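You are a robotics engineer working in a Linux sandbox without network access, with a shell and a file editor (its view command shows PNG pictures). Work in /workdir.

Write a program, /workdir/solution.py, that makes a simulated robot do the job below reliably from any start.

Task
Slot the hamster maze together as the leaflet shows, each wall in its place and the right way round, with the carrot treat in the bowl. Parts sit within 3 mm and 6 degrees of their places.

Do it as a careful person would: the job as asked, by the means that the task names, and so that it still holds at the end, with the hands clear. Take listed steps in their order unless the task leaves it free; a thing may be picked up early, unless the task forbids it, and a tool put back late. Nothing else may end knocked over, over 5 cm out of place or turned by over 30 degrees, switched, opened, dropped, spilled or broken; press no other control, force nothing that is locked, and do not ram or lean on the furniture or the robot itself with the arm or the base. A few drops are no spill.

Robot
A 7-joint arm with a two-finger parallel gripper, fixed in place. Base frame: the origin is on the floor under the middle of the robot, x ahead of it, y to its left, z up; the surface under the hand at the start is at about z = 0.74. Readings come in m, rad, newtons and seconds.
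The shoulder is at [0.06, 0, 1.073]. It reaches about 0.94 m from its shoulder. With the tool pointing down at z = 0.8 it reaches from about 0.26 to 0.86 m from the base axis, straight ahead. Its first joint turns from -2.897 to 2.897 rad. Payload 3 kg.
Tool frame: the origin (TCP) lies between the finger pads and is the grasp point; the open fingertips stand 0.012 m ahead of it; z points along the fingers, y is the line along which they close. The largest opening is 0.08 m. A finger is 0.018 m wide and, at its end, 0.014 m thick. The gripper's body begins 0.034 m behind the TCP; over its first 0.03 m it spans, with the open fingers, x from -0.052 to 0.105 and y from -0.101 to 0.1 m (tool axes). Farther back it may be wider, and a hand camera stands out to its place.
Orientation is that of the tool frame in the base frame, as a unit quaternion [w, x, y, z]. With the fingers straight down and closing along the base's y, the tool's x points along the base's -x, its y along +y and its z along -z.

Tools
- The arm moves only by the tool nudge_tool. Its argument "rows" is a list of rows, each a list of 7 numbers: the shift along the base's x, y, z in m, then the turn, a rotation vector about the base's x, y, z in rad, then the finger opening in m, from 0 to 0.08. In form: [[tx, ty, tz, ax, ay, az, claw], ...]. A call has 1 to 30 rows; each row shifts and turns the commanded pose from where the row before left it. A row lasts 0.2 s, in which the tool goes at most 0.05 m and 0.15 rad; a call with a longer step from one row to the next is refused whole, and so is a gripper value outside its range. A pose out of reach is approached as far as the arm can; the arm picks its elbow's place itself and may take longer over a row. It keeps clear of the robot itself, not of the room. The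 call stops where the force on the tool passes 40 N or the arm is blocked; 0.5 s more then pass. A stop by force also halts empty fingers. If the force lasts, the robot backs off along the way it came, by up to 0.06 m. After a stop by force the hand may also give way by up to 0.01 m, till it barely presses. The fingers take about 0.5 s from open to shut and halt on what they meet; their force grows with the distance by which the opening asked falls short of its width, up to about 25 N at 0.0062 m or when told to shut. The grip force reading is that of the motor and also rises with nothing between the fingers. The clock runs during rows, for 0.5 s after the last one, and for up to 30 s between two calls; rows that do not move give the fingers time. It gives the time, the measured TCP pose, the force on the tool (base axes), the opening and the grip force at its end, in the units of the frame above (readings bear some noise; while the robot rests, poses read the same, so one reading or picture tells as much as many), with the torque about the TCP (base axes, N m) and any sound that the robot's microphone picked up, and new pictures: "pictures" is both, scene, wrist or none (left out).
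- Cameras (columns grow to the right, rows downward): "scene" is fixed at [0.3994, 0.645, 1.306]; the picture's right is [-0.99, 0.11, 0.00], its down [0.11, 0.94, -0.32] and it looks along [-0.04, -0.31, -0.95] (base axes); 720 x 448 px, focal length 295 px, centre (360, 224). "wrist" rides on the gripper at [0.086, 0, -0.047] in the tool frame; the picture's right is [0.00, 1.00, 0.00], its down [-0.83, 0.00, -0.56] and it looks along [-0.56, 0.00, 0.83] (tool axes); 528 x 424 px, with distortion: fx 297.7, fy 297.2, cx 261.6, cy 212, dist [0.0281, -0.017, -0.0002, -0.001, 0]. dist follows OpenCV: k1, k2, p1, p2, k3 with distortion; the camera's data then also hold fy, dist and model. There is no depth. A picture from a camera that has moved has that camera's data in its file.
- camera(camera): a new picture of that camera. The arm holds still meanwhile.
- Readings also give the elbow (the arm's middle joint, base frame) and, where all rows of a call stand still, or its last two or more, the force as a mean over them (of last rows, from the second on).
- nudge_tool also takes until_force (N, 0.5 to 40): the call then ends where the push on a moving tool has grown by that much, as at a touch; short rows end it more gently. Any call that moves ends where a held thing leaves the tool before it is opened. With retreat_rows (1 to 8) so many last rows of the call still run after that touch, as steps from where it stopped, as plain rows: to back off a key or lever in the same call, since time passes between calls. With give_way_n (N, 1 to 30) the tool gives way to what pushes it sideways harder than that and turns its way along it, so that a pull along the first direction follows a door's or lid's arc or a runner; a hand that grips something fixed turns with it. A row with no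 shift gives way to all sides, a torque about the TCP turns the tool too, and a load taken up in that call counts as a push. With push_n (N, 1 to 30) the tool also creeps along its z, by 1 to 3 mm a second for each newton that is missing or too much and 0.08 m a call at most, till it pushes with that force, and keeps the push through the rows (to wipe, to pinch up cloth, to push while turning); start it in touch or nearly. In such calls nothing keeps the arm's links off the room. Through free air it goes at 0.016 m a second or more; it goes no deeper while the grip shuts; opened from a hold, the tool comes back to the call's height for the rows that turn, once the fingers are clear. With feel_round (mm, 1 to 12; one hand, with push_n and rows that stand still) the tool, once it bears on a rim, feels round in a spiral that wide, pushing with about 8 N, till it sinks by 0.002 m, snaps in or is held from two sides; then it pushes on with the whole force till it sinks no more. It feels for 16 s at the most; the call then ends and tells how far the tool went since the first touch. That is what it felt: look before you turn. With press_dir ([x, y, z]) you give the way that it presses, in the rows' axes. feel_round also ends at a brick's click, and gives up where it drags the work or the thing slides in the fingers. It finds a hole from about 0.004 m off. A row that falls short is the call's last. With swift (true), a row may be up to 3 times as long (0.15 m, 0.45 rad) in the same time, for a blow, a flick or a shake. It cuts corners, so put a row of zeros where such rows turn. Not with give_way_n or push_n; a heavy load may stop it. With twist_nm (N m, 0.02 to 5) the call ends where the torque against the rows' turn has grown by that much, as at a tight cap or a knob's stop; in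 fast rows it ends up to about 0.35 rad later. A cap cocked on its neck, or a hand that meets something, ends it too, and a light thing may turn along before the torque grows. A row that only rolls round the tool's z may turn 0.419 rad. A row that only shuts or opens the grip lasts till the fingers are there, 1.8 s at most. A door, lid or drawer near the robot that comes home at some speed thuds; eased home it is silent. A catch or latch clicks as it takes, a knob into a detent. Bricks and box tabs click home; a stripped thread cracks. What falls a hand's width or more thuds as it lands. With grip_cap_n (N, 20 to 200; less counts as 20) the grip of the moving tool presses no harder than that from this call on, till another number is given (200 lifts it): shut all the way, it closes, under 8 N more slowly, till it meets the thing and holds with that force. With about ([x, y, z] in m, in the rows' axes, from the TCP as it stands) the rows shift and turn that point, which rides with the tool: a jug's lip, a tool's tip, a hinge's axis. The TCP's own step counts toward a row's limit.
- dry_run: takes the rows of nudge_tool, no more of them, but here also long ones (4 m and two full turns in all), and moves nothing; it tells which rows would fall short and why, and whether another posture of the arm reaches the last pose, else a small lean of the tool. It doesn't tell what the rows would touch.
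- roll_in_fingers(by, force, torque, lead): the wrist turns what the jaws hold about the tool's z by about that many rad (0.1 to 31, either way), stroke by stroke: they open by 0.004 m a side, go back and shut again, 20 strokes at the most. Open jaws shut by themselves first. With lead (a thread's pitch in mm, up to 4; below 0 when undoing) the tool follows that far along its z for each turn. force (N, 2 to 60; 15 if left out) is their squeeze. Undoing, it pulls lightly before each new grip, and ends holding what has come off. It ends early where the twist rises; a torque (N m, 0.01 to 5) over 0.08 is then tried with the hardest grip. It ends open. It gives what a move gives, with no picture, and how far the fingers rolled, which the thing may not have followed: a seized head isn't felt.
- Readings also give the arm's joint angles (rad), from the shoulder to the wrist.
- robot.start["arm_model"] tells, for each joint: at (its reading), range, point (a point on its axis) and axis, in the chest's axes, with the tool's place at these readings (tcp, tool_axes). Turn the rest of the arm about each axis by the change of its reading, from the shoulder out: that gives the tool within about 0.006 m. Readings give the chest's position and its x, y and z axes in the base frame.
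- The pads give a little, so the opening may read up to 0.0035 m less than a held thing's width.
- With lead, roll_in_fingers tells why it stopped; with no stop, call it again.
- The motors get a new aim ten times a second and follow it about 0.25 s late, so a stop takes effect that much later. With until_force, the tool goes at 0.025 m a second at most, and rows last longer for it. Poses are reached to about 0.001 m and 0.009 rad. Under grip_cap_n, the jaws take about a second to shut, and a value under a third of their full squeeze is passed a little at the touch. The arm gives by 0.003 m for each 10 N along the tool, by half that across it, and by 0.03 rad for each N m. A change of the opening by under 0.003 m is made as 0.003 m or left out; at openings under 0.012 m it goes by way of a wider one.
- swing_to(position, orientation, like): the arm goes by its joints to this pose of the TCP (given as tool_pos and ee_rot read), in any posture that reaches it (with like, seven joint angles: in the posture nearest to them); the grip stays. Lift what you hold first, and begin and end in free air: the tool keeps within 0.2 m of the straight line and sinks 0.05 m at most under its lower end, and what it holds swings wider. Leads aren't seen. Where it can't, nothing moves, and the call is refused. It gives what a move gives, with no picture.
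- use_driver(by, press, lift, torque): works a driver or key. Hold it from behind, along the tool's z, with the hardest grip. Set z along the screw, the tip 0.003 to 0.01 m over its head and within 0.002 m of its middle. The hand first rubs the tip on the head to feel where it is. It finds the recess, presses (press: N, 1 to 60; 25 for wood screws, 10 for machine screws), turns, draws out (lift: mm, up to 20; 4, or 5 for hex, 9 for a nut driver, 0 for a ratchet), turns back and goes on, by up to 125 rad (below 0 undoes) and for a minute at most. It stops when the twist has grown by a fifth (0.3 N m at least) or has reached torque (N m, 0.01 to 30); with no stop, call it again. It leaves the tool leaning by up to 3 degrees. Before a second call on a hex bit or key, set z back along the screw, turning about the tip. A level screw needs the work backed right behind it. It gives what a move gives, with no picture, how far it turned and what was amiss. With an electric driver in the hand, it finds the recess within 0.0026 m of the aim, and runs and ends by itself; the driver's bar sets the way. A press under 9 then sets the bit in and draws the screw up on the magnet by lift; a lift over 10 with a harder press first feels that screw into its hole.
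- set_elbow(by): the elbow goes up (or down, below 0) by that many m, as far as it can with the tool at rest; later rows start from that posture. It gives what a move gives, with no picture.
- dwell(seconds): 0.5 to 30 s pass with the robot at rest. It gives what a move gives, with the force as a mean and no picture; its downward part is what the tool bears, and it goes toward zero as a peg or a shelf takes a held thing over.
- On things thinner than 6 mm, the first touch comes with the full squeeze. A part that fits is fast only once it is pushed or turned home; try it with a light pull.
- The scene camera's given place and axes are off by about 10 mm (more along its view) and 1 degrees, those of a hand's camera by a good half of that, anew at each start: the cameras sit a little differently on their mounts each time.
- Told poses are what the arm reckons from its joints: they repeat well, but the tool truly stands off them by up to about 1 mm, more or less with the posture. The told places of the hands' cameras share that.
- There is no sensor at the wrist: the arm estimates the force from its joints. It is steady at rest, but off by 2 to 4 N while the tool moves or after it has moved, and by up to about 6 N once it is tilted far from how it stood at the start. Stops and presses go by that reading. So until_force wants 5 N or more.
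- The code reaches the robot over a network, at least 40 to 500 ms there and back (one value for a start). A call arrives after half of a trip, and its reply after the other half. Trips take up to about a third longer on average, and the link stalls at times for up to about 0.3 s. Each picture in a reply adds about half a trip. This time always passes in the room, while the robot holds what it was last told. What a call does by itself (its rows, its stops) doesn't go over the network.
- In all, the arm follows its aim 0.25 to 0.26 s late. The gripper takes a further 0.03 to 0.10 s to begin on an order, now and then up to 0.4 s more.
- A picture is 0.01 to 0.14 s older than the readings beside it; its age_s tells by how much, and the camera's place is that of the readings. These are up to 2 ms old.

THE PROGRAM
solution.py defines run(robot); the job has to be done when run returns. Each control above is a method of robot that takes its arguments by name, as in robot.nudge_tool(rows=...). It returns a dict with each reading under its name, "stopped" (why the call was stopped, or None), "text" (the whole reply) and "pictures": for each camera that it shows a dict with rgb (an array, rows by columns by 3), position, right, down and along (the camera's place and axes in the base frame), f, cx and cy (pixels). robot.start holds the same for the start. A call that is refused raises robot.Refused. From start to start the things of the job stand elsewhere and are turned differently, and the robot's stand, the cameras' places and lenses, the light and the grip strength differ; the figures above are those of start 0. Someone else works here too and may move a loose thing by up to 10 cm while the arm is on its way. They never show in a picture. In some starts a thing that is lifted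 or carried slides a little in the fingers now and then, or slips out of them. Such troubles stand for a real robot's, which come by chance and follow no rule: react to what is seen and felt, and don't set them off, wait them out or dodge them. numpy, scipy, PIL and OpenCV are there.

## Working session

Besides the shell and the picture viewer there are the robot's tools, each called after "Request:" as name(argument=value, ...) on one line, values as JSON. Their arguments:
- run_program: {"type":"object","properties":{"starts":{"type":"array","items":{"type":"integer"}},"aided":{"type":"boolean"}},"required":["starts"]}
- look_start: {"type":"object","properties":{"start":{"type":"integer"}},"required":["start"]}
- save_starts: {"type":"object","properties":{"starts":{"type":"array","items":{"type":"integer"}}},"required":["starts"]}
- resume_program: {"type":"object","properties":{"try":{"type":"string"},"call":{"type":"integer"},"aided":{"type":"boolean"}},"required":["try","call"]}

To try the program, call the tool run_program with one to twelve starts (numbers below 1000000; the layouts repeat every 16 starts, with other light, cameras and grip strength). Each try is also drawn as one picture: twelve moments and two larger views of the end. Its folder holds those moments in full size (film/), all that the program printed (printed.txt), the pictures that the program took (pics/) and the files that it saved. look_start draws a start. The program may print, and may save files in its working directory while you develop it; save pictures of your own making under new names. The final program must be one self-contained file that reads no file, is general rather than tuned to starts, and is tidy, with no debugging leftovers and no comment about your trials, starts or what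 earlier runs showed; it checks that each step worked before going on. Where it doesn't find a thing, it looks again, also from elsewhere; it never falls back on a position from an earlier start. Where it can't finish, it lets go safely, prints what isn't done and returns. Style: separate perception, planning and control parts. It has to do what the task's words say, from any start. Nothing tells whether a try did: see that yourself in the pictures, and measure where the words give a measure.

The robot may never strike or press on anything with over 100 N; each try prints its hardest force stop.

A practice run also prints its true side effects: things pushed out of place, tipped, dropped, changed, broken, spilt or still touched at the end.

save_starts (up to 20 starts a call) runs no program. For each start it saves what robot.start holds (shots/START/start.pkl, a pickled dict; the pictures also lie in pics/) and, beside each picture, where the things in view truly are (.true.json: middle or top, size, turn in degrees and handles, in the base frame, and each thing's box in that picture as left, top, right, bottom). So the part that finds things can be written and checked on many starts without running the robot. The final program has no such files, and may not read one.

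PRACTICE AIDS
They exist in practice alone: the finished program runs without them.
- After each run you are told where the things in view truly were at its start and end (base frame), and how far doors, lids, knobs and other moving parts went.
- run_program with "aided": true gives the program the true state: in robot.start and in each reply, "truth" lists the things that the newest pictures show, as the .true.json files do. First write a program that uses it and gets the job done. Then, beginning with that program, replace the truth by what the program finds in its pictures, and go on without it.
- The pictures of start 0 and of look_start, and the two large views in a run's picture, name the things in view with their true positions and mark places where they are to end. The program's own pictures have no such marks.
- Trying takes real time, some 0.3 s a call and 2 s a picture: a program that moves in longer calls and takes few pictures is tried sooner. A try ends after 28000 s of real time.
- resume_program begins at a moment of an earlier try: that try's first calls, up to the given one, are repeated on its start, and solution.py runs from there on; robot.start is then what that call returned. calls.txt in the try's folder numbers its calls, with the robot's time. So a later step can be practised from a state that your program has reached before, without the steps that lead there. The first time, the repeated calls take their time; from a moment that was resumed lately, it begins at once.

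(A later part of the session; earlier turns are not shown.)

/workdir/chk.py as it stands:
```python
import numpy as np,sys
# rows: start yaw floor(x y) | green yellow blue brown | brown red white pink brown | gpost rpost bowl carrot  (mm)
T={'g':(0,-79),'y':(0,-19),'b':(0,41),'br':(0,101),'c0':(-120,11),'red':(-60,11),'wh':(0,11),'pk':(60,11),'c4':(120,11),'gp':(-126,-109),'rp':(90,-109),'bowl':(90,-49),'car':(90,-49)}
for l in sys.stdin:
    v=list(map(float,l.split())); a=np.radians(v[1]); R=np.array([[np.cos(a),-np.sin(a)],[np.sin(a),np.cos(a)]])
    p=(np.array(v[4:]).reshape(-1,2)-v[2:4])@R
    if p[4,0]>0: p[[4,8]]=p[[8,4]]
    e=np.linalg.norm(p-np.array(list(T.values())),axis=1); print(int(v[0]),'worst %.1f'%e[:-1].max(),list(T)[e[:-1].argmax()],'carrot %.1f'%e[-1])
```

```bash
cd /workdir && python chk.py <<'E'
227 -45 595 344 539 288 582 331 624 373 667 416 518 437 561 394 603 352 646 310 688 267 429 356 581 204 624 247 625 245
228 -45 666 274 610 218 652 260 695 303 737 345 589 366 631 324 674 281 716 239 758 197 500 286 652 133 695 175 695 176
229 -45 630 309 574 253 617 296 659 338 702 380 554 402 596 359 638 317 681 274 723 232 464 321 617 169 659 211 660 212
230 -45 630 309 574 253 617 296 659 338 702 381 554 402 596 360 638 317 681 275 723 232 464 321 617 168 660 210 661 212
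231 -45 595 344 539 289 581 331 624 374 666 416 518 438 561 395 603 353 645 310 688 268 429 355 581 204 624 246 625 247
232 -45 630 309 575 254 618 296 660 339 702 381 554 402 596 360 639 317 681 275 724 233 464 321 617 168 660 210 660 212
233 -45 524 345 469 289 511 331 553 373 596 416 447 437 490 395 532 352 575 310 618 267 358 357 511 204 553 246 553 247
234 -45 559 309 504 253 547 296 589 338 631 381 483 402 525 360 567 317 610 275 653 232 393 322 546 168 588 210 587 211
235 -45 524 344 468 289 511 331 553 373 596 416 447 437 490 395 532 352 574 310 617 267 358 358 510 204 553 246 553 246
236 -45 559 380 504 324 547 366 589 409 631 451 483 473 525 430 568 388 610 345 653 303 393 392 546 239 588 282 589 282
237 -90 614 -77 535 -77 595 -77 655 -77 715 -77 626 43 626 -17 625 -77 625 -138 625 -197 505 49 505 -167 565 -167 564 -167
238 -45 595 274 539 218 581 260 624 302 667 345 517 366 560 324 602 281 645 239 688 196 428 285 581 133 624 175 623 175
E
sed -n 1,176p src/20_kit.py
```

```text
227 worst 1.3 bowl carrot 1.2
228 worst 0.8 wh carrot 0.3
229 worst 1.1 c0 carrot 1.6
230 worst 1.2 bowl carrot 2.4
231 worst 1.4 c0 carrot 1.6
232 worst 1.7 c4 carrot 1.6
233 worst 1.7 c4 carrot 0.3
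234 worst 1.5 y carrot 1.0
235 worst 2.0 gp carrot 0.3
236 worst 1.5 y carrot 1.0
237 worst 1.0 c0 carrot 1.0
238 worst 1.3 gp carrot 1.2
# ----------------------------------------------------------------------------------------------
# The kit and the hand
# ----------------------------------------------------------------------------------------------

TABLE_HEIGHT, TABLE_EDGE_Y = 0.74, -0.24
TABLE_Z, BOARD_Z, SEAT_Z, RAIL_Z = -0.025, -0.016, -0.012, -0.002
FLOOR_HALF = (0.141, 0.121)
BOARD_LOW, BOARD_HIGH = (-0.440, -0.179), (0.400, 0.151)
GROOVE_Y = (-0.079, -0.019, 0.041, 0.101)
GROOVE_HALF = (0.1333, 0.0022)
RAIL_SIDES = (0.0022, 0.0082)
BOWL_SEAT, BOWL_SEAT_RADIUS = (0.090, -0.049), 0.0153
POST_HOLES, POST_HOLE_RADIUS = {"green": (-0.126, -0.109), "red": (0.090, -0.109)}, 0.0042

MOUNT = np.array([[0, -0.8270, -0.5622, 0.0858],
                  [1, 0, 0, 0],
                  [0, -0.5622, 0.8270, -0.0478],
                  [0, 0, 0, 1]])
FINGERTIP, FINGER_HALF, WIDE_OPEN, LOOSE = 0.012, 0.009, 0.079, 0.009
PAD_THICKNESS, PAD_END = 0.0093, 0.0089


def finger_boxes(tool, gap, margin=0.0):
    """The fingers, which widen from their pads toward the hand."""
    boxes = []
    for side in (-1, 1):
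        for outer, half_width, back, front in ((0.015, FINGER_HALF, -0.008, FINGERTIP), (0.021, 0.0105, -0.018, -0.008),
                                               (0.028, 0.0105, -0.045, -0.018)):
            boxes.append(Box.between((-half_width - margin, side * (gap / 2 - margin), back - margin),
                                     (half_width + margin, side * (gap / 2 + outer + margin), front + margin), tool))
    return boxes


THICKNESS, DOOR_HALF = 0.004, 0.02
BOWL_RADIUS, BOWL_BORE, BOWL_FOOT, BOWL_HEIGHT = 0.017, 0.0138, 0.015, 0.027
CARROT_SIDE = 0.015
POST_HEIGHT, POST_RADIUS, POST_HEAD_RADIUS, POST_HEAD_SPAN = 0.121, 0.004, 0.008, (0.100, 0.112)
POST_HEAD_Z = np.mean(POST_HEAD_SPAN)
POST_NECK_Z = 0.0878  # Held here, a post's head is well clear of the pads, and its tip of the gripper's body.

# Each paint as the logarithms of red to green and of blue to green.
PAINTS = {"blue": (-0.66, 0.48), "green": (-0.62, -0.75), "brown": (0.29, -0.66), "yellow": (0.35, -2.1),
          "white": (0.07, -0.13), "pink": (0.5, 0.02), "red": (1.6, -0.3)}
SHAFT_HUE = (0.4, -0.65)


@dataclass(frozen=True)
class WallShape:
    """A wall's own frame: origin in the middle of its lower edge, x along it, z up."""
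    half: float
    height: float
    slots: tuple
    slot_span: tuple
    bays: tuple
    door_height: float
    rail_half: float


LONG = WallShape(half=0.133, height=0.082, slots=(-0.12, -0.06, 0.0, 0.06, 0.12), slot_span=(0.047, 0.082),
                 bays=(-0.09, -0.03, 0.03, 0.09), door_height=0.050, rail_half=0.125)
CROSS = WallShape(half=0.103, height=0.070, slots=(-0.09, -0.03, 0.03, 0.09), slot_span=(0.0, 0.035),
                  bays=(-0.06, 0.0, 0.06), door_height=0.038, rail_half=0.100)
RACKS = {LONG: [pose((-0.303, y, BOARD_Z)) for y in (-0.039, 0.011, 0.061, 0.111)],
         CROSS: [pose((x, 0.016, BOARD_Z), 90 * DEG * EZ) for x in (0.185, 0.230, 0.275, 0.320, 0.365)]}
POST_STANDS = [pose((x, -0.109, BOARD_Z)) for x in (-0.360, -0.300)]


class Part:
    """A loose part. All its poses are in the board frame.

    `home` is where it belongs and `entry` how far it travels down into that place. `frame` is where it was last
    seen, or None while it is lost, and `rest` the place in a rack or stand that it came from. `middle` is a point
    in its own frame. Fingers that hold it are at most about `width` and at least `least_gap` apart, and it may
    slide down in them by about `sag`. `aims` are the offsets (mm along and across the jaws) at which it is offered
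    to its place, one after the other.
    """

    entry, sag = -SEAT_Z, 0.003
    aims = (0, 0), (0, 0), (0, 0.7), (0, -0.7), (1, 0), (-1, 0)

    def __init__(self, name, home):
        self.name, self.home = name, home
        self.frame = self.rest = None


class Bowl(Part):
    width, least_gap, middle = 2 * BOWL_RADIUS, 0.017, EZ * BOWL_HEIGHT / 2

    def boxes(self, frame):
        return [Box.between((-BOWL_FOOT, -BOWL_FOOT, 0), (BOWL_FOOT, BOWL_FOOT, BOWL_HEIGHT),
                            frame @ pose(rotvec=turn * EZ)) for turn in (0, 45 * DEG)]


class Carrot(Part):
    width, least_gap, middle, entry = CARROT_SIDE, 0.0075, np.zeros(3), 0.006

    def boxes(self, frame):
        return [Box(frame, np.full(3, CARROT_SIDE / 2))]


class Post(Part):
    width, least_gap, middle, sag = 2 * POST_HEAD_RADIUS, 0.004, EZ * POST_HEIGHT / 2, 0.018
    aims = (0, 0), (1.2, 0), (-1.2, 0), (2.2, 0), (0.6, 0.9), (0.6, -0.9), (-2.2, 0), (3.3, 0), (-3.3, 0)

    def __init__(self, colour):
        super().__init__(f"{colour} post", pose((*POST_HOLES[colour], SEAT_Z)))
        self.colour = colour

    def boxes(self, frame):
        neck = POST_HEAD_SPAN[0]
        return [Box.between((-r, -r, low), (r, r, high), frame)
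                for r, low, high in ((POST_RADIUS, 0, neck), (POST_HEAD_RADIUS, neck, POST_HEIGHT))]


class Wall(Part):
    width, least_gap, sag = THICKNESS, 0.002, 0.04

    def __init__(self, colour, shape, line, doors=()):
        """`line` counts the grooves from the posts' side, or the long walls' slots from the left."""
        home = (pose((0, GROOVE_Y[line], SEAT_Z)) if shape is LONG else
                pose((LONG.slots[line], np.mean(GROOVE_Y), 0), 90 * DEG * EZ))
        super().__init__(f"{colour} {'long' if shape is LONG else 'cross'} wall", home)
        self.colour, self.shape, self.middle = colour, shape, EZ * shape.height / 2
        self.entry = -SEAT_Z if shape is LONG else SEAT_Z + LONG.height
        self.doors = np.array([bay in doors for bay in range(len(shape.bays))])
        self.symmetric = np.array_equal(self.doors, self.doors[::-1])

    def boxes(self, frame):
        return [wall_box(self.shape, frame)]

    def in_doorway(self, points, margin=0.0):
        beside = np.abs(points[..., :1] - np.array(self.shape.bays)[self.doors])
        return np.any(beside < DOOR_HALF + margin, axis=-1) & (points[..., 2] < self.shape.door_height + margin)


def wall_box(shape, frame, margin=0.0):
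    return Box.between((-shape.half - margin, -THICKNESS / 2 - margin, 0),
                       (shape.half + margin, THICKNESS / 2 + margin, shape.height + margin), frame)


def leaflet_parts():
    """The parts in the order of the leaflet's steps 2 to 7."""
    return [Bowl("bowl", pose((*BOWL_SEAT, SEAT_Z))),
            Carrot("carrot", pose((*BOWL_SEAT, SEAT_Z + BOWL_HEIGHT + 0.002))),
            Wall("blue", LONG, 2, (0, 2)), Wall("brown", LONG, 3),
            Wall("green", LONG, 0, (0,)), Wall("yellow", LONG, 1, (1, 3)),
            Wall("white", CROSS, 2, (0, 2)), Wall("red", CROSS, 1, (0, 1, 2)), Wall("brown", CROSS, 0),
            Wall("pink", CROSS, 3, (1, 2)), Wall("brown", CROSS, 4),
            Post("red"), Post("green")]


def fixed_boxes():
    """The table, the board, the maze floor, the racks' rails and the posts' stands."""
    boxes = [Box.between((-0.7, TABLE_EDGE_Y, -0.1), (0.7, 0.5, TABLE_Z)),
             Box.between((*BOARD_LOW, -0.1), (*BOARD_HIGH, BOARD_Z)),
             Box.between((-FLOOR_HALF[0], -FLOOR_HALF[1], -0.1), (*FLOOR_HALF, 0))]
    across, height = RAIL_SIDES[1], RAIL_Z - BOARD_Z
    boxes += [Box.between((-shape.rail_half, -across, 0), (shape.rail_half, across, height), frame)
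              for shape, frames in RACKS.items() for frame in frames]
    return boxes + [Box.between((-0.010, -0.010, 0), (0.010, 0.010, height), frame) for frame in POST_STANDS]


def ground_level(point):
    if np.all(np.abs(point[:2]) < FLOOR_HALF):
        return 0.0
    return BOARD_Z if np.all((point[:2] > BOARD_LOW) & (point[:2] < BOARD_HIGH)) else TABLE_Z


def on_table(point):
    return abs(point[0]) < 0.6 and TABLE_EDGE_Y - 0.02 < point[1] < 0.25


def tilt(frame):
    return np.arccos(np.clip(frame[2, 2], -1, 1))
```

View /workdir/runs/070_start234/film.png

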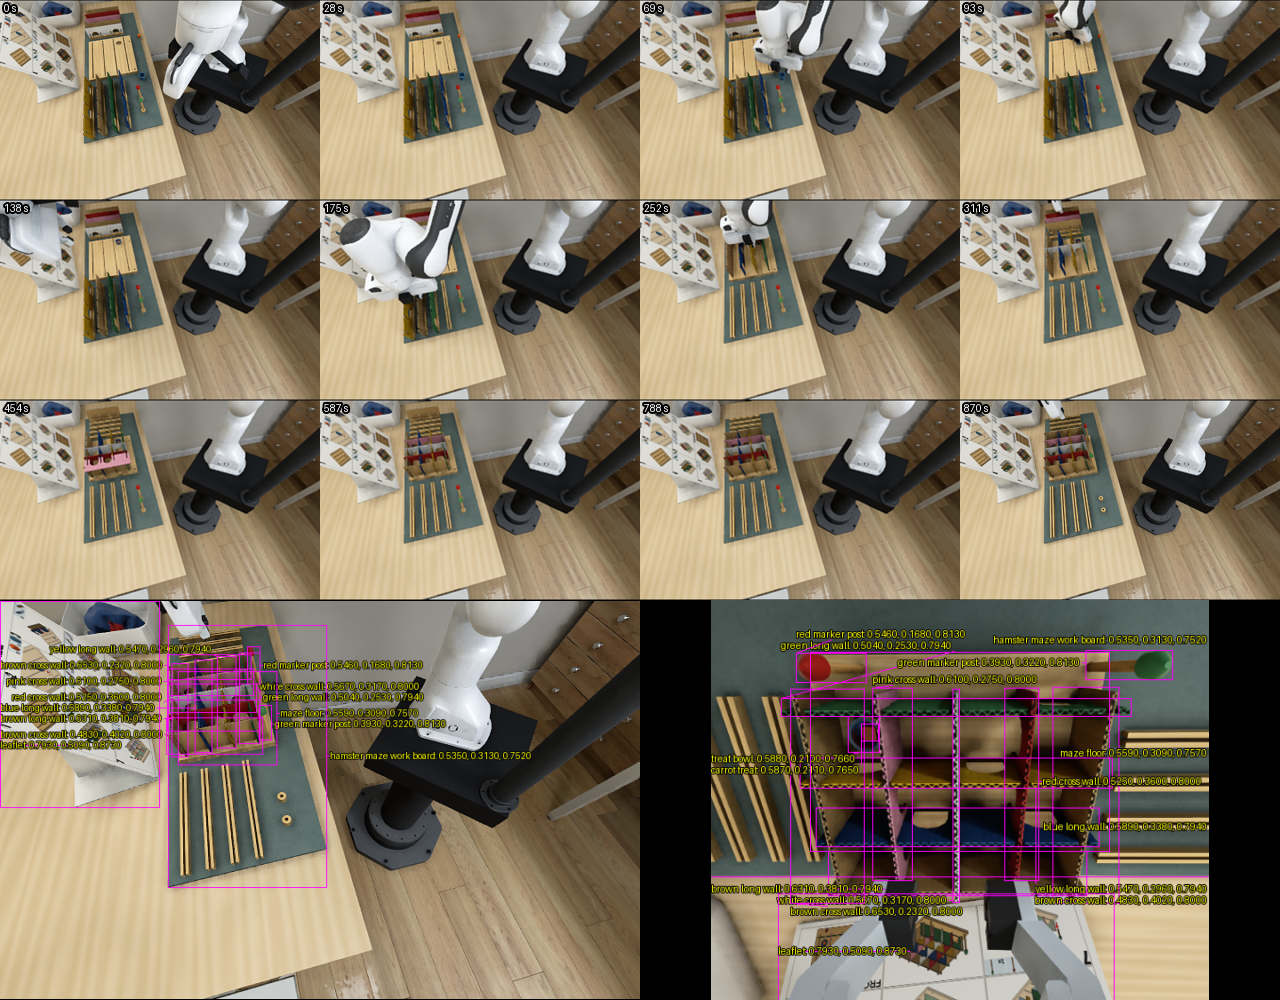

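View /workdir/runs/070_start228/film.png

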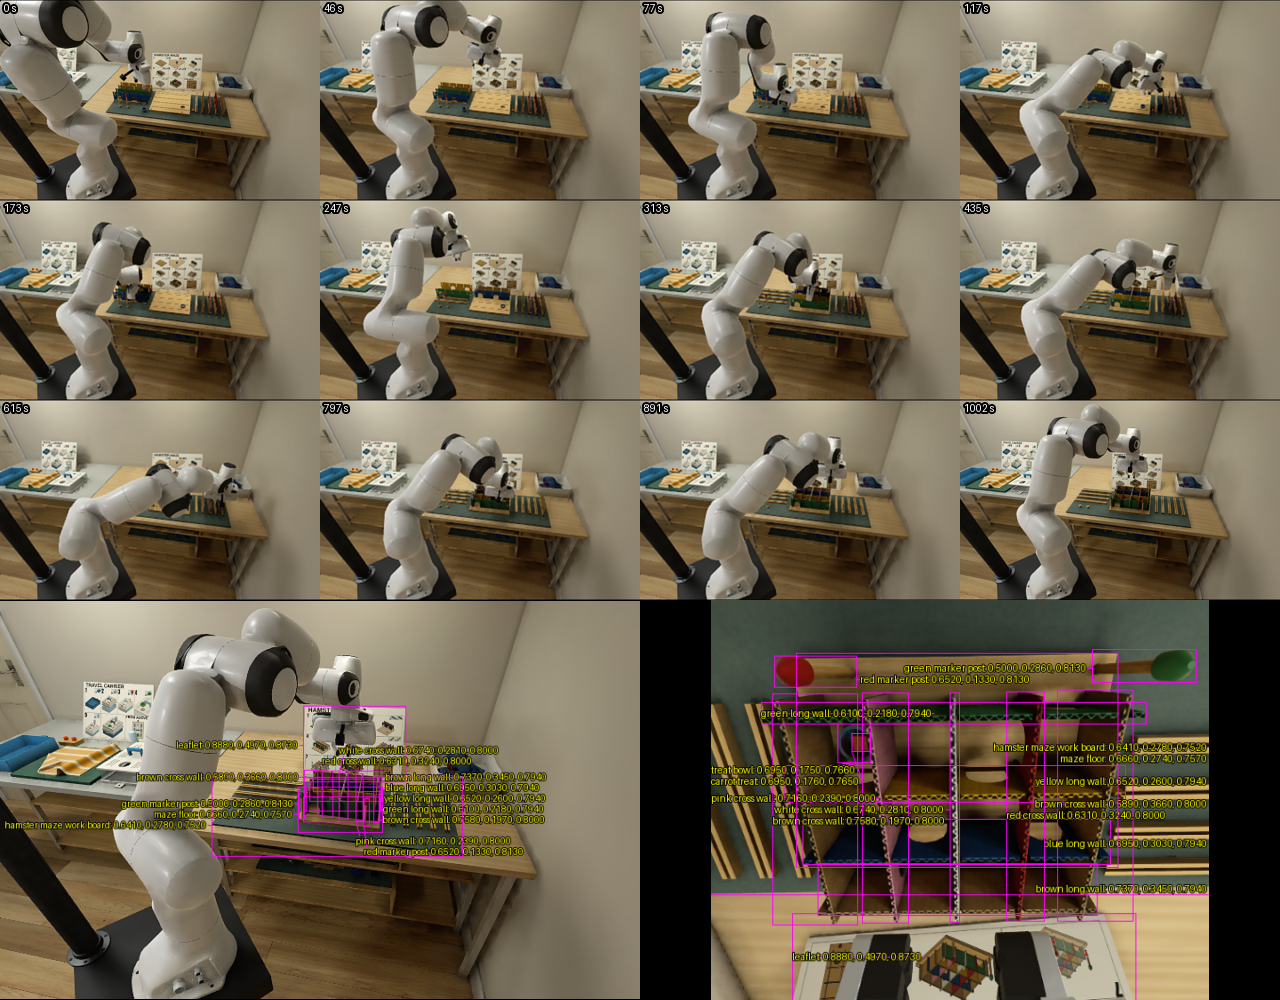

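```bash
cd /workdir && head -5 runs/070_start228/calls.txt | cut -c1-200; for s in 228 227; do awk '{print $2, $3, $4}' runs/070_start$s/calls.txt | head -3; done; for d in runs/0{52,53,54,63,69,70}_start*; do s=${d##*start}; if [ $((s%16)) = 4 ]; then echo $d $(wc -l < $d/calls.txt) $(tail -1 $d/calls.txt | cut -c1-60); fi; done
```

```text
1 3.8 s nudge_tool
2 4.1 s camera
3 8.3 s nudge_tool
4 8.6 s camera
5 11.7 s nudge_tool
3.8 s nudge_tool
4.1 s camera
8.3 s nudge_tool
3.8 s nudge_tool
4.0 s camera
7.9 s nudge_tool
runs/052_start180 376 376 686.2 s nudge_tool
runs/054_start196 314 314 608.5 s set_elbow
runs/063_start212 401 401 722.5 s nudge_tool
runs/070_start228 478 478 1001.5 s nudge_tool
```

```bash
cd /workdir && cat src/60_arm.py && sed -n 1,330p src/70_job.py
```

```text
# ----------------------------------------------------------------------------------------------
# Control
# ----------------------------------------------------------------------------------------------

class Arm:
    """Moves the tool. Poses and forces are in `frame`: the base frame at first, later the board's.

    `skew` is the turn by which the tool stands off its told poses. `commanded` is a told pose in the base frame.
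    """

    GIVE, TURN_A_ROW, OUT_OF_REACH = 0.0004, 0.14, "out of reach"

    def __init__(self, robot):
        self.robot, self.reply = robot, robot.start
        self.frame, self.skew = np.eye(4), np.zeros(3)
        self.commanded = tool_pose(self.reply)
        self.opening = min(self.reply["finger_gap"], 0.08)

    @property
    def tool(self):
        return inverse(self.frame) @ turned(tool_pose(self.reply), self.skew)

    @property
    def aim(self):
        return inverse(self.frame) @ turned(self.commanded, self.skew)

    @property
    def force(self):
        return self.frame[:3, :3].T @ self.reply.get("mean force", self.reply["contact_force"])

    @property
    def gap(self):
        return self.reply["finger_gap"]

    @property
    def joints(self):
        return np.array(self.reply["joint angles"])

    def as_told(self, target):
        return turned(self.frame @ target, -self.skew)

    def call(self, control, **arguments):
        try:
            return control(**arguments)
        except self.robot.Refused as refusal:
            self.commanded = tool_pose(self.reply)
            raise Trouble(f"the robot refused a call ({refusal})") from refusal

    def move(self, *poses, pace=0.04, rest=1, **options):
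        """Goes straight through the poses at up to `pace` m a row. Returns why it was stopped, or None."""
        rows = []
        for goal in map(self.as_told, poses):
            shift, rotvec = difference(goal, self.commanded)
            count = max(1, int(np.ceil(max(np.linalg.norm(shift) / pace, np.linalg.norm(rotvec) / self.TURN_A_ROW))))
            shares = np.r_[0.5, np.ones(count - 1), 0.5] / count if count > 1 else [1.0]
            rows += [[*(share * shift), *(share * rotvec), self.opening] for share in shares]
            self.commanded = goal
        rows = np.array(rows + [[0] * 6 + [self.opening]] * rest, float)
        for part in np.array_split(rows, -(-len(rows) // 30)):
            self.reply = self.call(self.robot.nudge_tool, rows=part.tolist(), **options)
            stopped = self.reply["stopped"] or (self.OUT_OF_REACH if self.OUT_OF_REACH in self.reply["text"] else None)
            if stopped:
                self.commanded = tool_pose(self.reply)
                if "left the tool" in stopped:
                    raise Trouble("it slipped out of the fingers")
                return stopped
        return None

    def swing(self, target, joints):
        """Goes to a pose by the joints, into the posture that is nearest to the given one."""
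        goal = self.as_told(target)
        x, y, z, w = Rotation.from_matrix(goal[:3, :3]).as_quat().tolist()
        self.reply = self.call(self.robot.swing_to, position=goal[:3, 3].tolist(), orientation=[w, x, y, z],
                               like=joints.tolist())
        self.commanded = tool_pose(self.reply)

    def lower(self, z, force=6.0, pace=0.005):
        """Goes straight down to a height, or until the tool meets something. Returns whether it met something."""
        return bool(self.move(at_height(self.aim, z), pace=pace, until_force=force))

    def rub(self, poses, force, way=-EZ):
        """Goes through the poses while it presses one way with a steady force."""
        way = self.frame[:3, :3] @ way
        self.move(*poses, push_n=force, press_dir=way.tolist(), rest=2)
        self.commanded = shifted(tool_pose(self.reply), force * self.GIVE * way)

    def press(self, force):
        self.rub([self.aim] * 8, force)

    def grip(self, opening):
        self.opening = opening
        return self.move()

    def settle(self):
        """In free air: brings the elbow back up if it has wandered aside, and the tool to its aim if it has drifted."""
        if abs(self.joints[2]) > 0.7:
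            self.reply = self.call(self.robot.set_elbow, by=0.2)
        aim, (shift, turn) = self.aim, difference(self.aim, self.tool)
        if np.linalg.norm(shift) > 0.0015 or np.linalg.norm(turn) > 0.7 * DEG:
            self.commanded = tool_pose(self.reply)
            self.move(aim, rest=2)

    def look(self):
        return Picture(self.call(self.robot.camera, camera="wrist")["pictures"]["wrist"], self.gap)


# ----------------------------------------------------------------------------------------------
# The job
# ----------------------------------------------------------------------------------------------

FLOOR_VIEWS = [viewpoint((0, -0.02, 0), 0.30, 0, -10 * DEG), viewpoint((0.11, -0.04, 0), 0.27, 0, -25 * DEG),
               viewpoint((-0.11, -0.04, 0), 0.27, 0, -25 * DEG), viewpoint((0, -0.02, 0), 0.22, 90 * DEG),
               viewpoint((0, -0.02, 0), 0.22, -45 * DEG)]
RACK_VIEWS = {LONG: camera_at((-0.303, -0.09, 0.235)), CROSS: camera_at((0.14, 0.0, 0.195), -90 * DEG)}
OVERVIEWS = {shape: [viewpoint((x, 0.01, 0), 0.40, 0, lean * DEG, swing * DEG)
                     for lean, swing in ((-3, 16), (-22, -16))]
             for shape, x in ((LONG, -0.15), (CROSS, 0.13))}
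SEARCH_PLACES = np.array([(x, y, BOARD_Z) for y in (-0.15, 0.05) for x in (-0.22, 0.17, 0.0, -0.42, 0.38)])
ATTEMPTS = 18
SEATED, SWING_HEIGHT = 0.0025, 0.35


class Job:
    """Builds the maze. It keeps track of where each part is, and has perception, planning and the arm work together.

    `latest` holds the overviews that are still up to date, and `before` those from before a wall was moved.
    `dropped` tells that the part in work has fallen from the fingers, and `tried` lists the places at which they have
    worked on it since.
    """

    def __init__(self, robot):
        self.start = robot.start
        self.arm, self.reach = Arm(robot), Reach(robot.start)
        self.parts, self.done = leaflet_parts(), []
        self.survey = self.held = None
        self.latest, self.before, self.dropped, self.tried = {}, {}, False, []
        kinds = (self.walls(LONG), RACKS[LONG]), (self.walls(CROSS), RACKS[CROSS]), (self.posts(), POST_STANDS)
        for kind, frames in kinds:
            for part, frame in zip(kind, frames):
                part.frame = frame

    def walls(self, shape):
        return [part for part in self.parts if isinstance(part, Wall) and part.shape is shape]

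    def posts(self):
        return [part for part in self.parts if isinstance(part, Post)]

    def others(self, *parts):
        return [box for other in self.parts if other not in parts and other.frame is not None
                for box in other.boxes(other.frame)]

    def alike(self, post):
        return [wall_box(wall.shape, wall.frame, 0.002) for wall in self.walls(LONG) + self.walls(CROSS)
                if wall.colour == post.colour]

    def obstacles(self, part=None):
        return fixed_boxes() + self.others(part)

    # Getting about

    def way_to(self, goal):
        """The way up, across and down to a pose, over everything on the board.

        Small parts would roll off the table if they fell far or near its edge. So the bowl and the carrot are
        carried low, and a post over the middle of the board.
        """
        arm, part = self.arm, self.held and self.held.part
        corners = [arm.aim, goal]
        if isinstance(part, Post) and abs(goal[0, 3] - arm.aim[0, 3]) > 0.05:
            inner = [shifted(tool, max(-0.01 - tool[1, 3], 0) * EY) for tool in corners]
            corners[1:1] = [tool for tool in inner if self.reach.joints(at_height(tool, 0.22)) is not None]
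        way = [arm.aim] + [tool for leg in pairwise(corners) for tool in self.reach.route(*leg, 0.015)]
        sags = (0, self.held.sag) if part else ()
        load = [box for sag in sags for box in part.boxes(shifted(self.held.in_hand, sag * EZ))]
        heights = travel_heights(way, arm.opening, load, self.obstacles(part))
        if isinstance(part, (Bowl, Carrot)):
            return [at_height(tool, z) for tool, z in zip(way, ndimage.maximum_filter1d(heights, 5))] + [goal]
        corners = [at_height(tool, max(heights.max(), tool[2, 3])) for tool in corners]
        return [corners[0]] + [tool for leg in pairwise(corners) for tool in self.reach.route(*leg)] + [goal]

    def travel(self, goal):
        """Goes to a pose. If a joint comes to its end on the way, the arm is lifted and swung into a better posture."""
        arm = self.arm
        stopped = arm.move(*self.way_to(goal), rest=2)
        if stopped == arm.OUT_OF_REACH and (above := self.reach.easy(at_height(goal, SWING_HEIGHT))) is not None:
            arm.move(*self.reach.lifted(arm.joints, SWING_HEIGHT))
            if arm.tool[2, 3] > SWING_HEIGHT - 0.08:
                arm.swing(above, self.reach.joints(above))
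                stopped = arm.move(*self.way_to(goal), rest=2)
        if stopped:
            raise Trouble(f"the arm was stopped on its way ({stopped})")
        arm.settle()

    def go_to_look(self, tools):
        """Goes to the first of these poses that can be reached, or near it."""
        for tool in tools:
            tool = self.reach.easy(tool)
            if tool is not None:
                least, = travel_heights([tool], self.arm.opening, [], self.obstacles())
                return self.travel(at_height(tool, max(tool[2, 3], least)))
        raise Trouble("a place to look from is out of reach")

    def look(self, part=None):
        return self.survey.sighted(self.survey.view(self.arm.look(), self.others(part)))

    def look_at(self, point, distance, yaw, part=None, swing=0.0):
        """A view of a point, with the wrist near a given yaw, from where nothing known is in the way if that can be."""
        tools = [viewpoint(point, distance, yaw + turn * DEG, lean * DEG, swing)
                 for lean in (0, -24) for turn in (0, 30, -30, 60, -60, 90, -90)]
        around = point + 0.01 * np.array([EX, -EX, EY, -EY])
        self.go_to_look(sorted(tools, key=lambda tool: hidden(self.others(part), tool @ MOUNT, around).sum()))
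        return self.look(part)

    def look_twice(self, part, distance):
        point, yaw = apply(part.frame, part.middle), yaw_of(self.arm.aim)
        return [self.look_at(point, distance, yaw, part, swing * DEG) for swing in (-20, 20)]

    def overview(self, rack, part=None):
        """Two views of the maze and a rack, always from the same places. They also show whether anything has slid."""
        pictures = []
        for tool in OVERVIEWS[rack]:
            self.go_to_look([tool])
            pictures.append(self.arm.look())
        move = self.survey.follow(pictures, self.others(part))
        self.set_board(self.survey.board)
        for placed in self.done:
            placed.frame = move @ placed.frame
        self.latest = {rack: [self.survey.view(picture, self.others(part)) for picture in pictures]}
        return [self.survey.sighted(view) for view in self.latest[rack]]

    # Finding things

    def set_board(self, board):
        self.arm.frame = self.reach.board = board

    def find_maze_floor(self):
        """Finds the board roughly in the first pictures, and then exactly from several places over the maze floor."""
        arm = self.arm
        pictures = [Picture(self.start["pictures"][name], arm.gap) for name in ("scene", "wrist")]
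        self.set_board(find_board(pictures, arm.tool))
        for _ in range(3):
            pictures = []
            for tool in FLOOR_VIEWS:
                self.go_to_look([tool, FLOOR_VIEWS[0]])
                pictures.append(arm.look())
                if len(pictures) == 1:
                    self.set_board(match_floor(pictures[0], arm.frame))
            boards = [arm.frame @ pose(grooves * (GROOVE_Y[1] - GROOVE_Y[0]) * EY) for grooves in (0, -1, 1)]
            surveys = [Survey(pictures, board, self.others()) for board in boards]
            self.survey = max(surveys, key=lambda survey: survey.quality)
            self.set_board(self.survey.board)
            if self.survey.quality > 0.65:
                arm.skew = self.survey.skew
                return
        raise Trouble("The maze floor was not found.")

    def read_rack(self, shape):
        """Tells which wall stands where in a rack, and which way round. Of two alike, the inner one goes first."""
        views = self.overview(shape)
        self.go_to_look([RACK_VIEWS[shape]])
        close = self.look()
        walls, slots = self.walls(shape), RACKS[shape]
        colours = np.array([wall_colour(close, shape, slot) for slot in slots])
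        misfit = np.linalg.norm(np.array([PAINTS[wall.colour] for wall in walls])[:, None] - colours, axis=2)
        in_order = np.outer(range(len(walls)), range(len(slots)))
        for wall, k in zip(walls, linear_sum_assignment(misfit - 1e-6 * in_order)[1]):
            wall.frame = slots[k]
        for wall in walls:
            for view in views + [close]:
                view.blockers = self.others(wall) + finger_boxes(view.tool, view.picture.gap, 0.001)
            frame, _ = place_in_slot(views + [close], shape, wall.frame)
            wall.frame = wall.rest = right_way_round(wall, close, frame)

    def read_stands(self):
        """Tells which post is in which stand."""
        self.go_to_look([viewpoint(np.mean([stand[:3, 3] for stand in POST_STANDS], axis=0) + 0.066 * EZ, 0.22)])
        view = self.look()
        redness = [hues(view.colours(apply(stand, POST_HEAD_Z * EZ))[0])[0] for stand in POST_STANDS]
        for post in self.posts():
            post.frame = POST_STANDS[(np.argmax if post.colour == "red" else np.argmin)(redness)]

    def find_small(self, part, near):
        """Looks for the bowl, the carrot or a post, first near a point and then all over the board."""
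        locate = {Bowl: locate_bowl, Carrot: locate_carrot, Post: locate_post}[type(part)]
        for place in sorted(SEARCH_PLACES, key=lambda place: np.linalg.norm(place - near)):
            views = []
            for swing in (-12, 12) if isinstance(part, Post) else (0,):
                self.go_to_look([viewpoint(place, 0.3 + 0.04 * isinstance(part, Post), swing=swing * DEG)])
                views.append(self.look(part))
            spots = head_spots(part, self.alike(part), *views) if isinstance(part, Post) else ground_spots(part, *views)
            for spot in spots[:3]:
                close = [self.look_at(spot, 0.18, 30 * DEG, part, swing * DEG) for swing in (-15, 15)]
                frame, share = locate(part, views + close, spot)
                if share > 0.4:
                    return frame
        return None

    def read_slot(self, wall, slot):
        """The pose of a wall that stands in a rack slot."""
        views = self.overview(wall.shape, wall)
        self.go_to_look([RACK_VIEWS[wall.shape]])
        return place_in_slot(views + [self.look(wall)], wall.shape, slot)[0]

    def find_wall(self, wall, last):
        """Looks for a wall where it was left, wherever its paint newly shows, and where else it may have fallen.

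        A wall that slips out of the fingers as it is lifted usually drops back into its slot.
        """
        overviews = {rack: self.overview(rack, wall) for rack in self.before}
        views = overviews[wall.shape]
        if self.dropped and still_there(wall, views, self.before[wall.shape]):
            return slot_at(wall.rest)
        leads = [] if self.dropped else [last]
        leads += [search_wall(wall, overviews[rack], before) for rack, before in self.before.items()]
        for rough in leads + [at_height(last, BOARD_Z), wall.rest, wall.home]:
            if (frame := self.look_over(wall, views, rough)) is not None:
                return frame
        return None

    def look_over(self, wall, views, rough):
        """The pose of a wall that is near a rough pose, from these views and closer ones, or None."""
        middle = apply(rough, wall.middle)
        for yaw, enough in ((30, 0.65), (-60, 0.5)) if on_table(middle) else ():
            views = views + [self.look_at(middle, 0.27, yaw * DEG, wall, swing * DEG) for swing in (-22, 22)]
            frame, share = locate_wall(wall, views, rough)
            if share > enough:
                return frame
        return None

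    def find(self, part):
        """Finds a part again, beginning where it was last seen."""
        last, part.frame = part.frame, None
        if isinstance(part, Wall):
            frame, self.dropped = self.find_wall(part, last), False
            racked = frame is not None and slot_at(frame) is not None
            part.frame = self.read_slot(part, slot_at(frame)) if racked else frame
        elif last is None:
            part.frame = self.find_small(part, SEARCH_PLACES[int(isinstance(part, Carrot))])
        else:
            self.overview(LONG)
            part.frame = self.find_small(part, apply(last, part.middle))
        if part.frame is None:
            raise Trouble(f"the {part.name} was not found")

    def check(self, part):
        """Looks whether a part is where it was left, and notes its pose. Returns whether it is."""
        if isinstance(part, Carrot):
            bowl = self.parts[0]
            return carrot_in_bowl(part, self.look_at(part.frame[:3, 3], 0.16, yaw_of(self.arm.aim), part), bowl.frame)
        looks = ([partial(self.overview, part.shape, part), partial(self.look_twice, part, 0.27)]
                 if isinstance(part, Wall) else [partial(self.look_twice, part, 0.17)])
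        for look in looks:
            frame, share = confirm(part, look(), part.frame)
            if share > 0.3:
                part.frame = frame
                return True
        return False

    # Moving a part

    def clasp(self, part):
        if self.arm.grip(0.0):
            raise Trouble(f"the {part.name} stood in the way of a finger")
        if not part.least_gap < self.arm.gap < 1.5 * part.width:
            raise Trouble(f"the {part.name} is not in the fingers")

    def take(self, part, hold):
        """Grips a part and lifts it a little. A part that is not held in a rack is first checked to be still there."""
        arm, self.latest = self.arm, {}
        arm.opening = open_width(part)
        self.travel(shifted(part.frame @ hold, 0.042 * (part.frame[:3, 2] if isinstance(part, Wall) else EZ)))
        if not isinstance(part, Wall):
            view = self.survey.view(arm.look(), self.others(part))
            if view.shows(box_points(part.boxes(part.frame)[-1], 0.005)).mean() > 0.8:
                spread = (0.001, 0.001, 0.0003, 0, 0, 0)
                frame, share = fit_pose(cues_of(part, [view]), [part.frame], spread, part.middle)
                if share < 0.3:
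                    raise Trouble(f"the {part.name} is no longer where it was")
                part.frame = frame
                arm.move(shifted(frame @ hold, 0.030 * EZ), rest=0)
        if arm.move(part.frame @ hold, pace=0.01, until_force=6):
            raise Trouble(f"the fingers met something at the {part.name}")
        self.clasp(part)
        if not isinstance(part, Wall):
            part.rest = as_held(part, part.frame, hold)
        self.held = follow(part, self.survey.view(arm.look(), []))
        arm.move(shifted(arm.aim, way_out(part)), pace=0.008, rest=0)

    def carry_over(self, goal, height):
        self.travel(shifted(goal, (height + self.held.sag + 0.01) * EZ) @ inverse(self.held.in_hand))

    def release(self, frame):
        arm, part, self.held = self.arm, self.held.part, None
        part.frame = frame
        arm.grip(max(arm.gap, part.width) + LOOSE)
        arm.move(shifted(arm.aim, 0.04 * EZ), pace=0.01, rest=0)

    def sight_load(self):
        """Where the held part is now."""
        part = self.held.part
        if self.arm.gap < part.least_gap:
            raise Trouble("it slipped out of the fingers")
        view = self.survey.view(self.arm.look(), self.others(part))
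        if not self.held.measure(view):
            raise Trouble("it slid in the fingers")
        frame = view.tool @ self.held.in_hand
        view.blockers += part.boxes(frame)
        over_floor = ground_level(frame[:3, 3]) == 0
        part.frame = self.survey.sighted(view, floor=over_floor, rails=not over_floor).tool @ self.held.in_hand
        return part.frame

    def bring(self, target, rounds):
        """Moves the held part to a pose, by sight."""
        arm = self.arm
        for _ in range(rounds):
            frame = self.sight_load()
            shift, turn = difference(target, frame)
            if np.abs(shift[:2]).max() < 0.0003 and np.abs(turn).max() < 0.15 * DEG and abs(shift[2]) < 0.002:
                break
            if arm.move(shifted(turned(arm.aim, turn, frame[:3, 3]), shift), pace=0.015, rest=2, until_force=12):
                raise Trouble("it met something on its way")

    # Setting a part into its place

    def work_in(self, goal, along, across):
        """Rubs the held part to and fro under a light push so that it drops in."""
        tool, yaw = self.arm.aim, 0.3 * across / 0.1 * isinstance(self.held.part, Wall)
        steps = [(0, across, 0), (along, 0, yaw), (0, -across, 0), (-along, 0, -yaw), (0, across / 2, 0), (0, 0, 0)]
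        way = [shifted(turned(tool, turn * EZ, goal[:3, 3]), goal[:3, :2] @ (x, y)) for x, y, turn in steps]
        self.arm.rub(way, 5.0)

    def rises(self, goal):
        """How far each lower corner of the held part is above its place."""
        part = self.held.part
        if isinstance(part, Wall):
            return apply(inverse(goal) @ self.sight_load(), np.outer((-1, 1), part.shape.half * EX))[:, 2]
```

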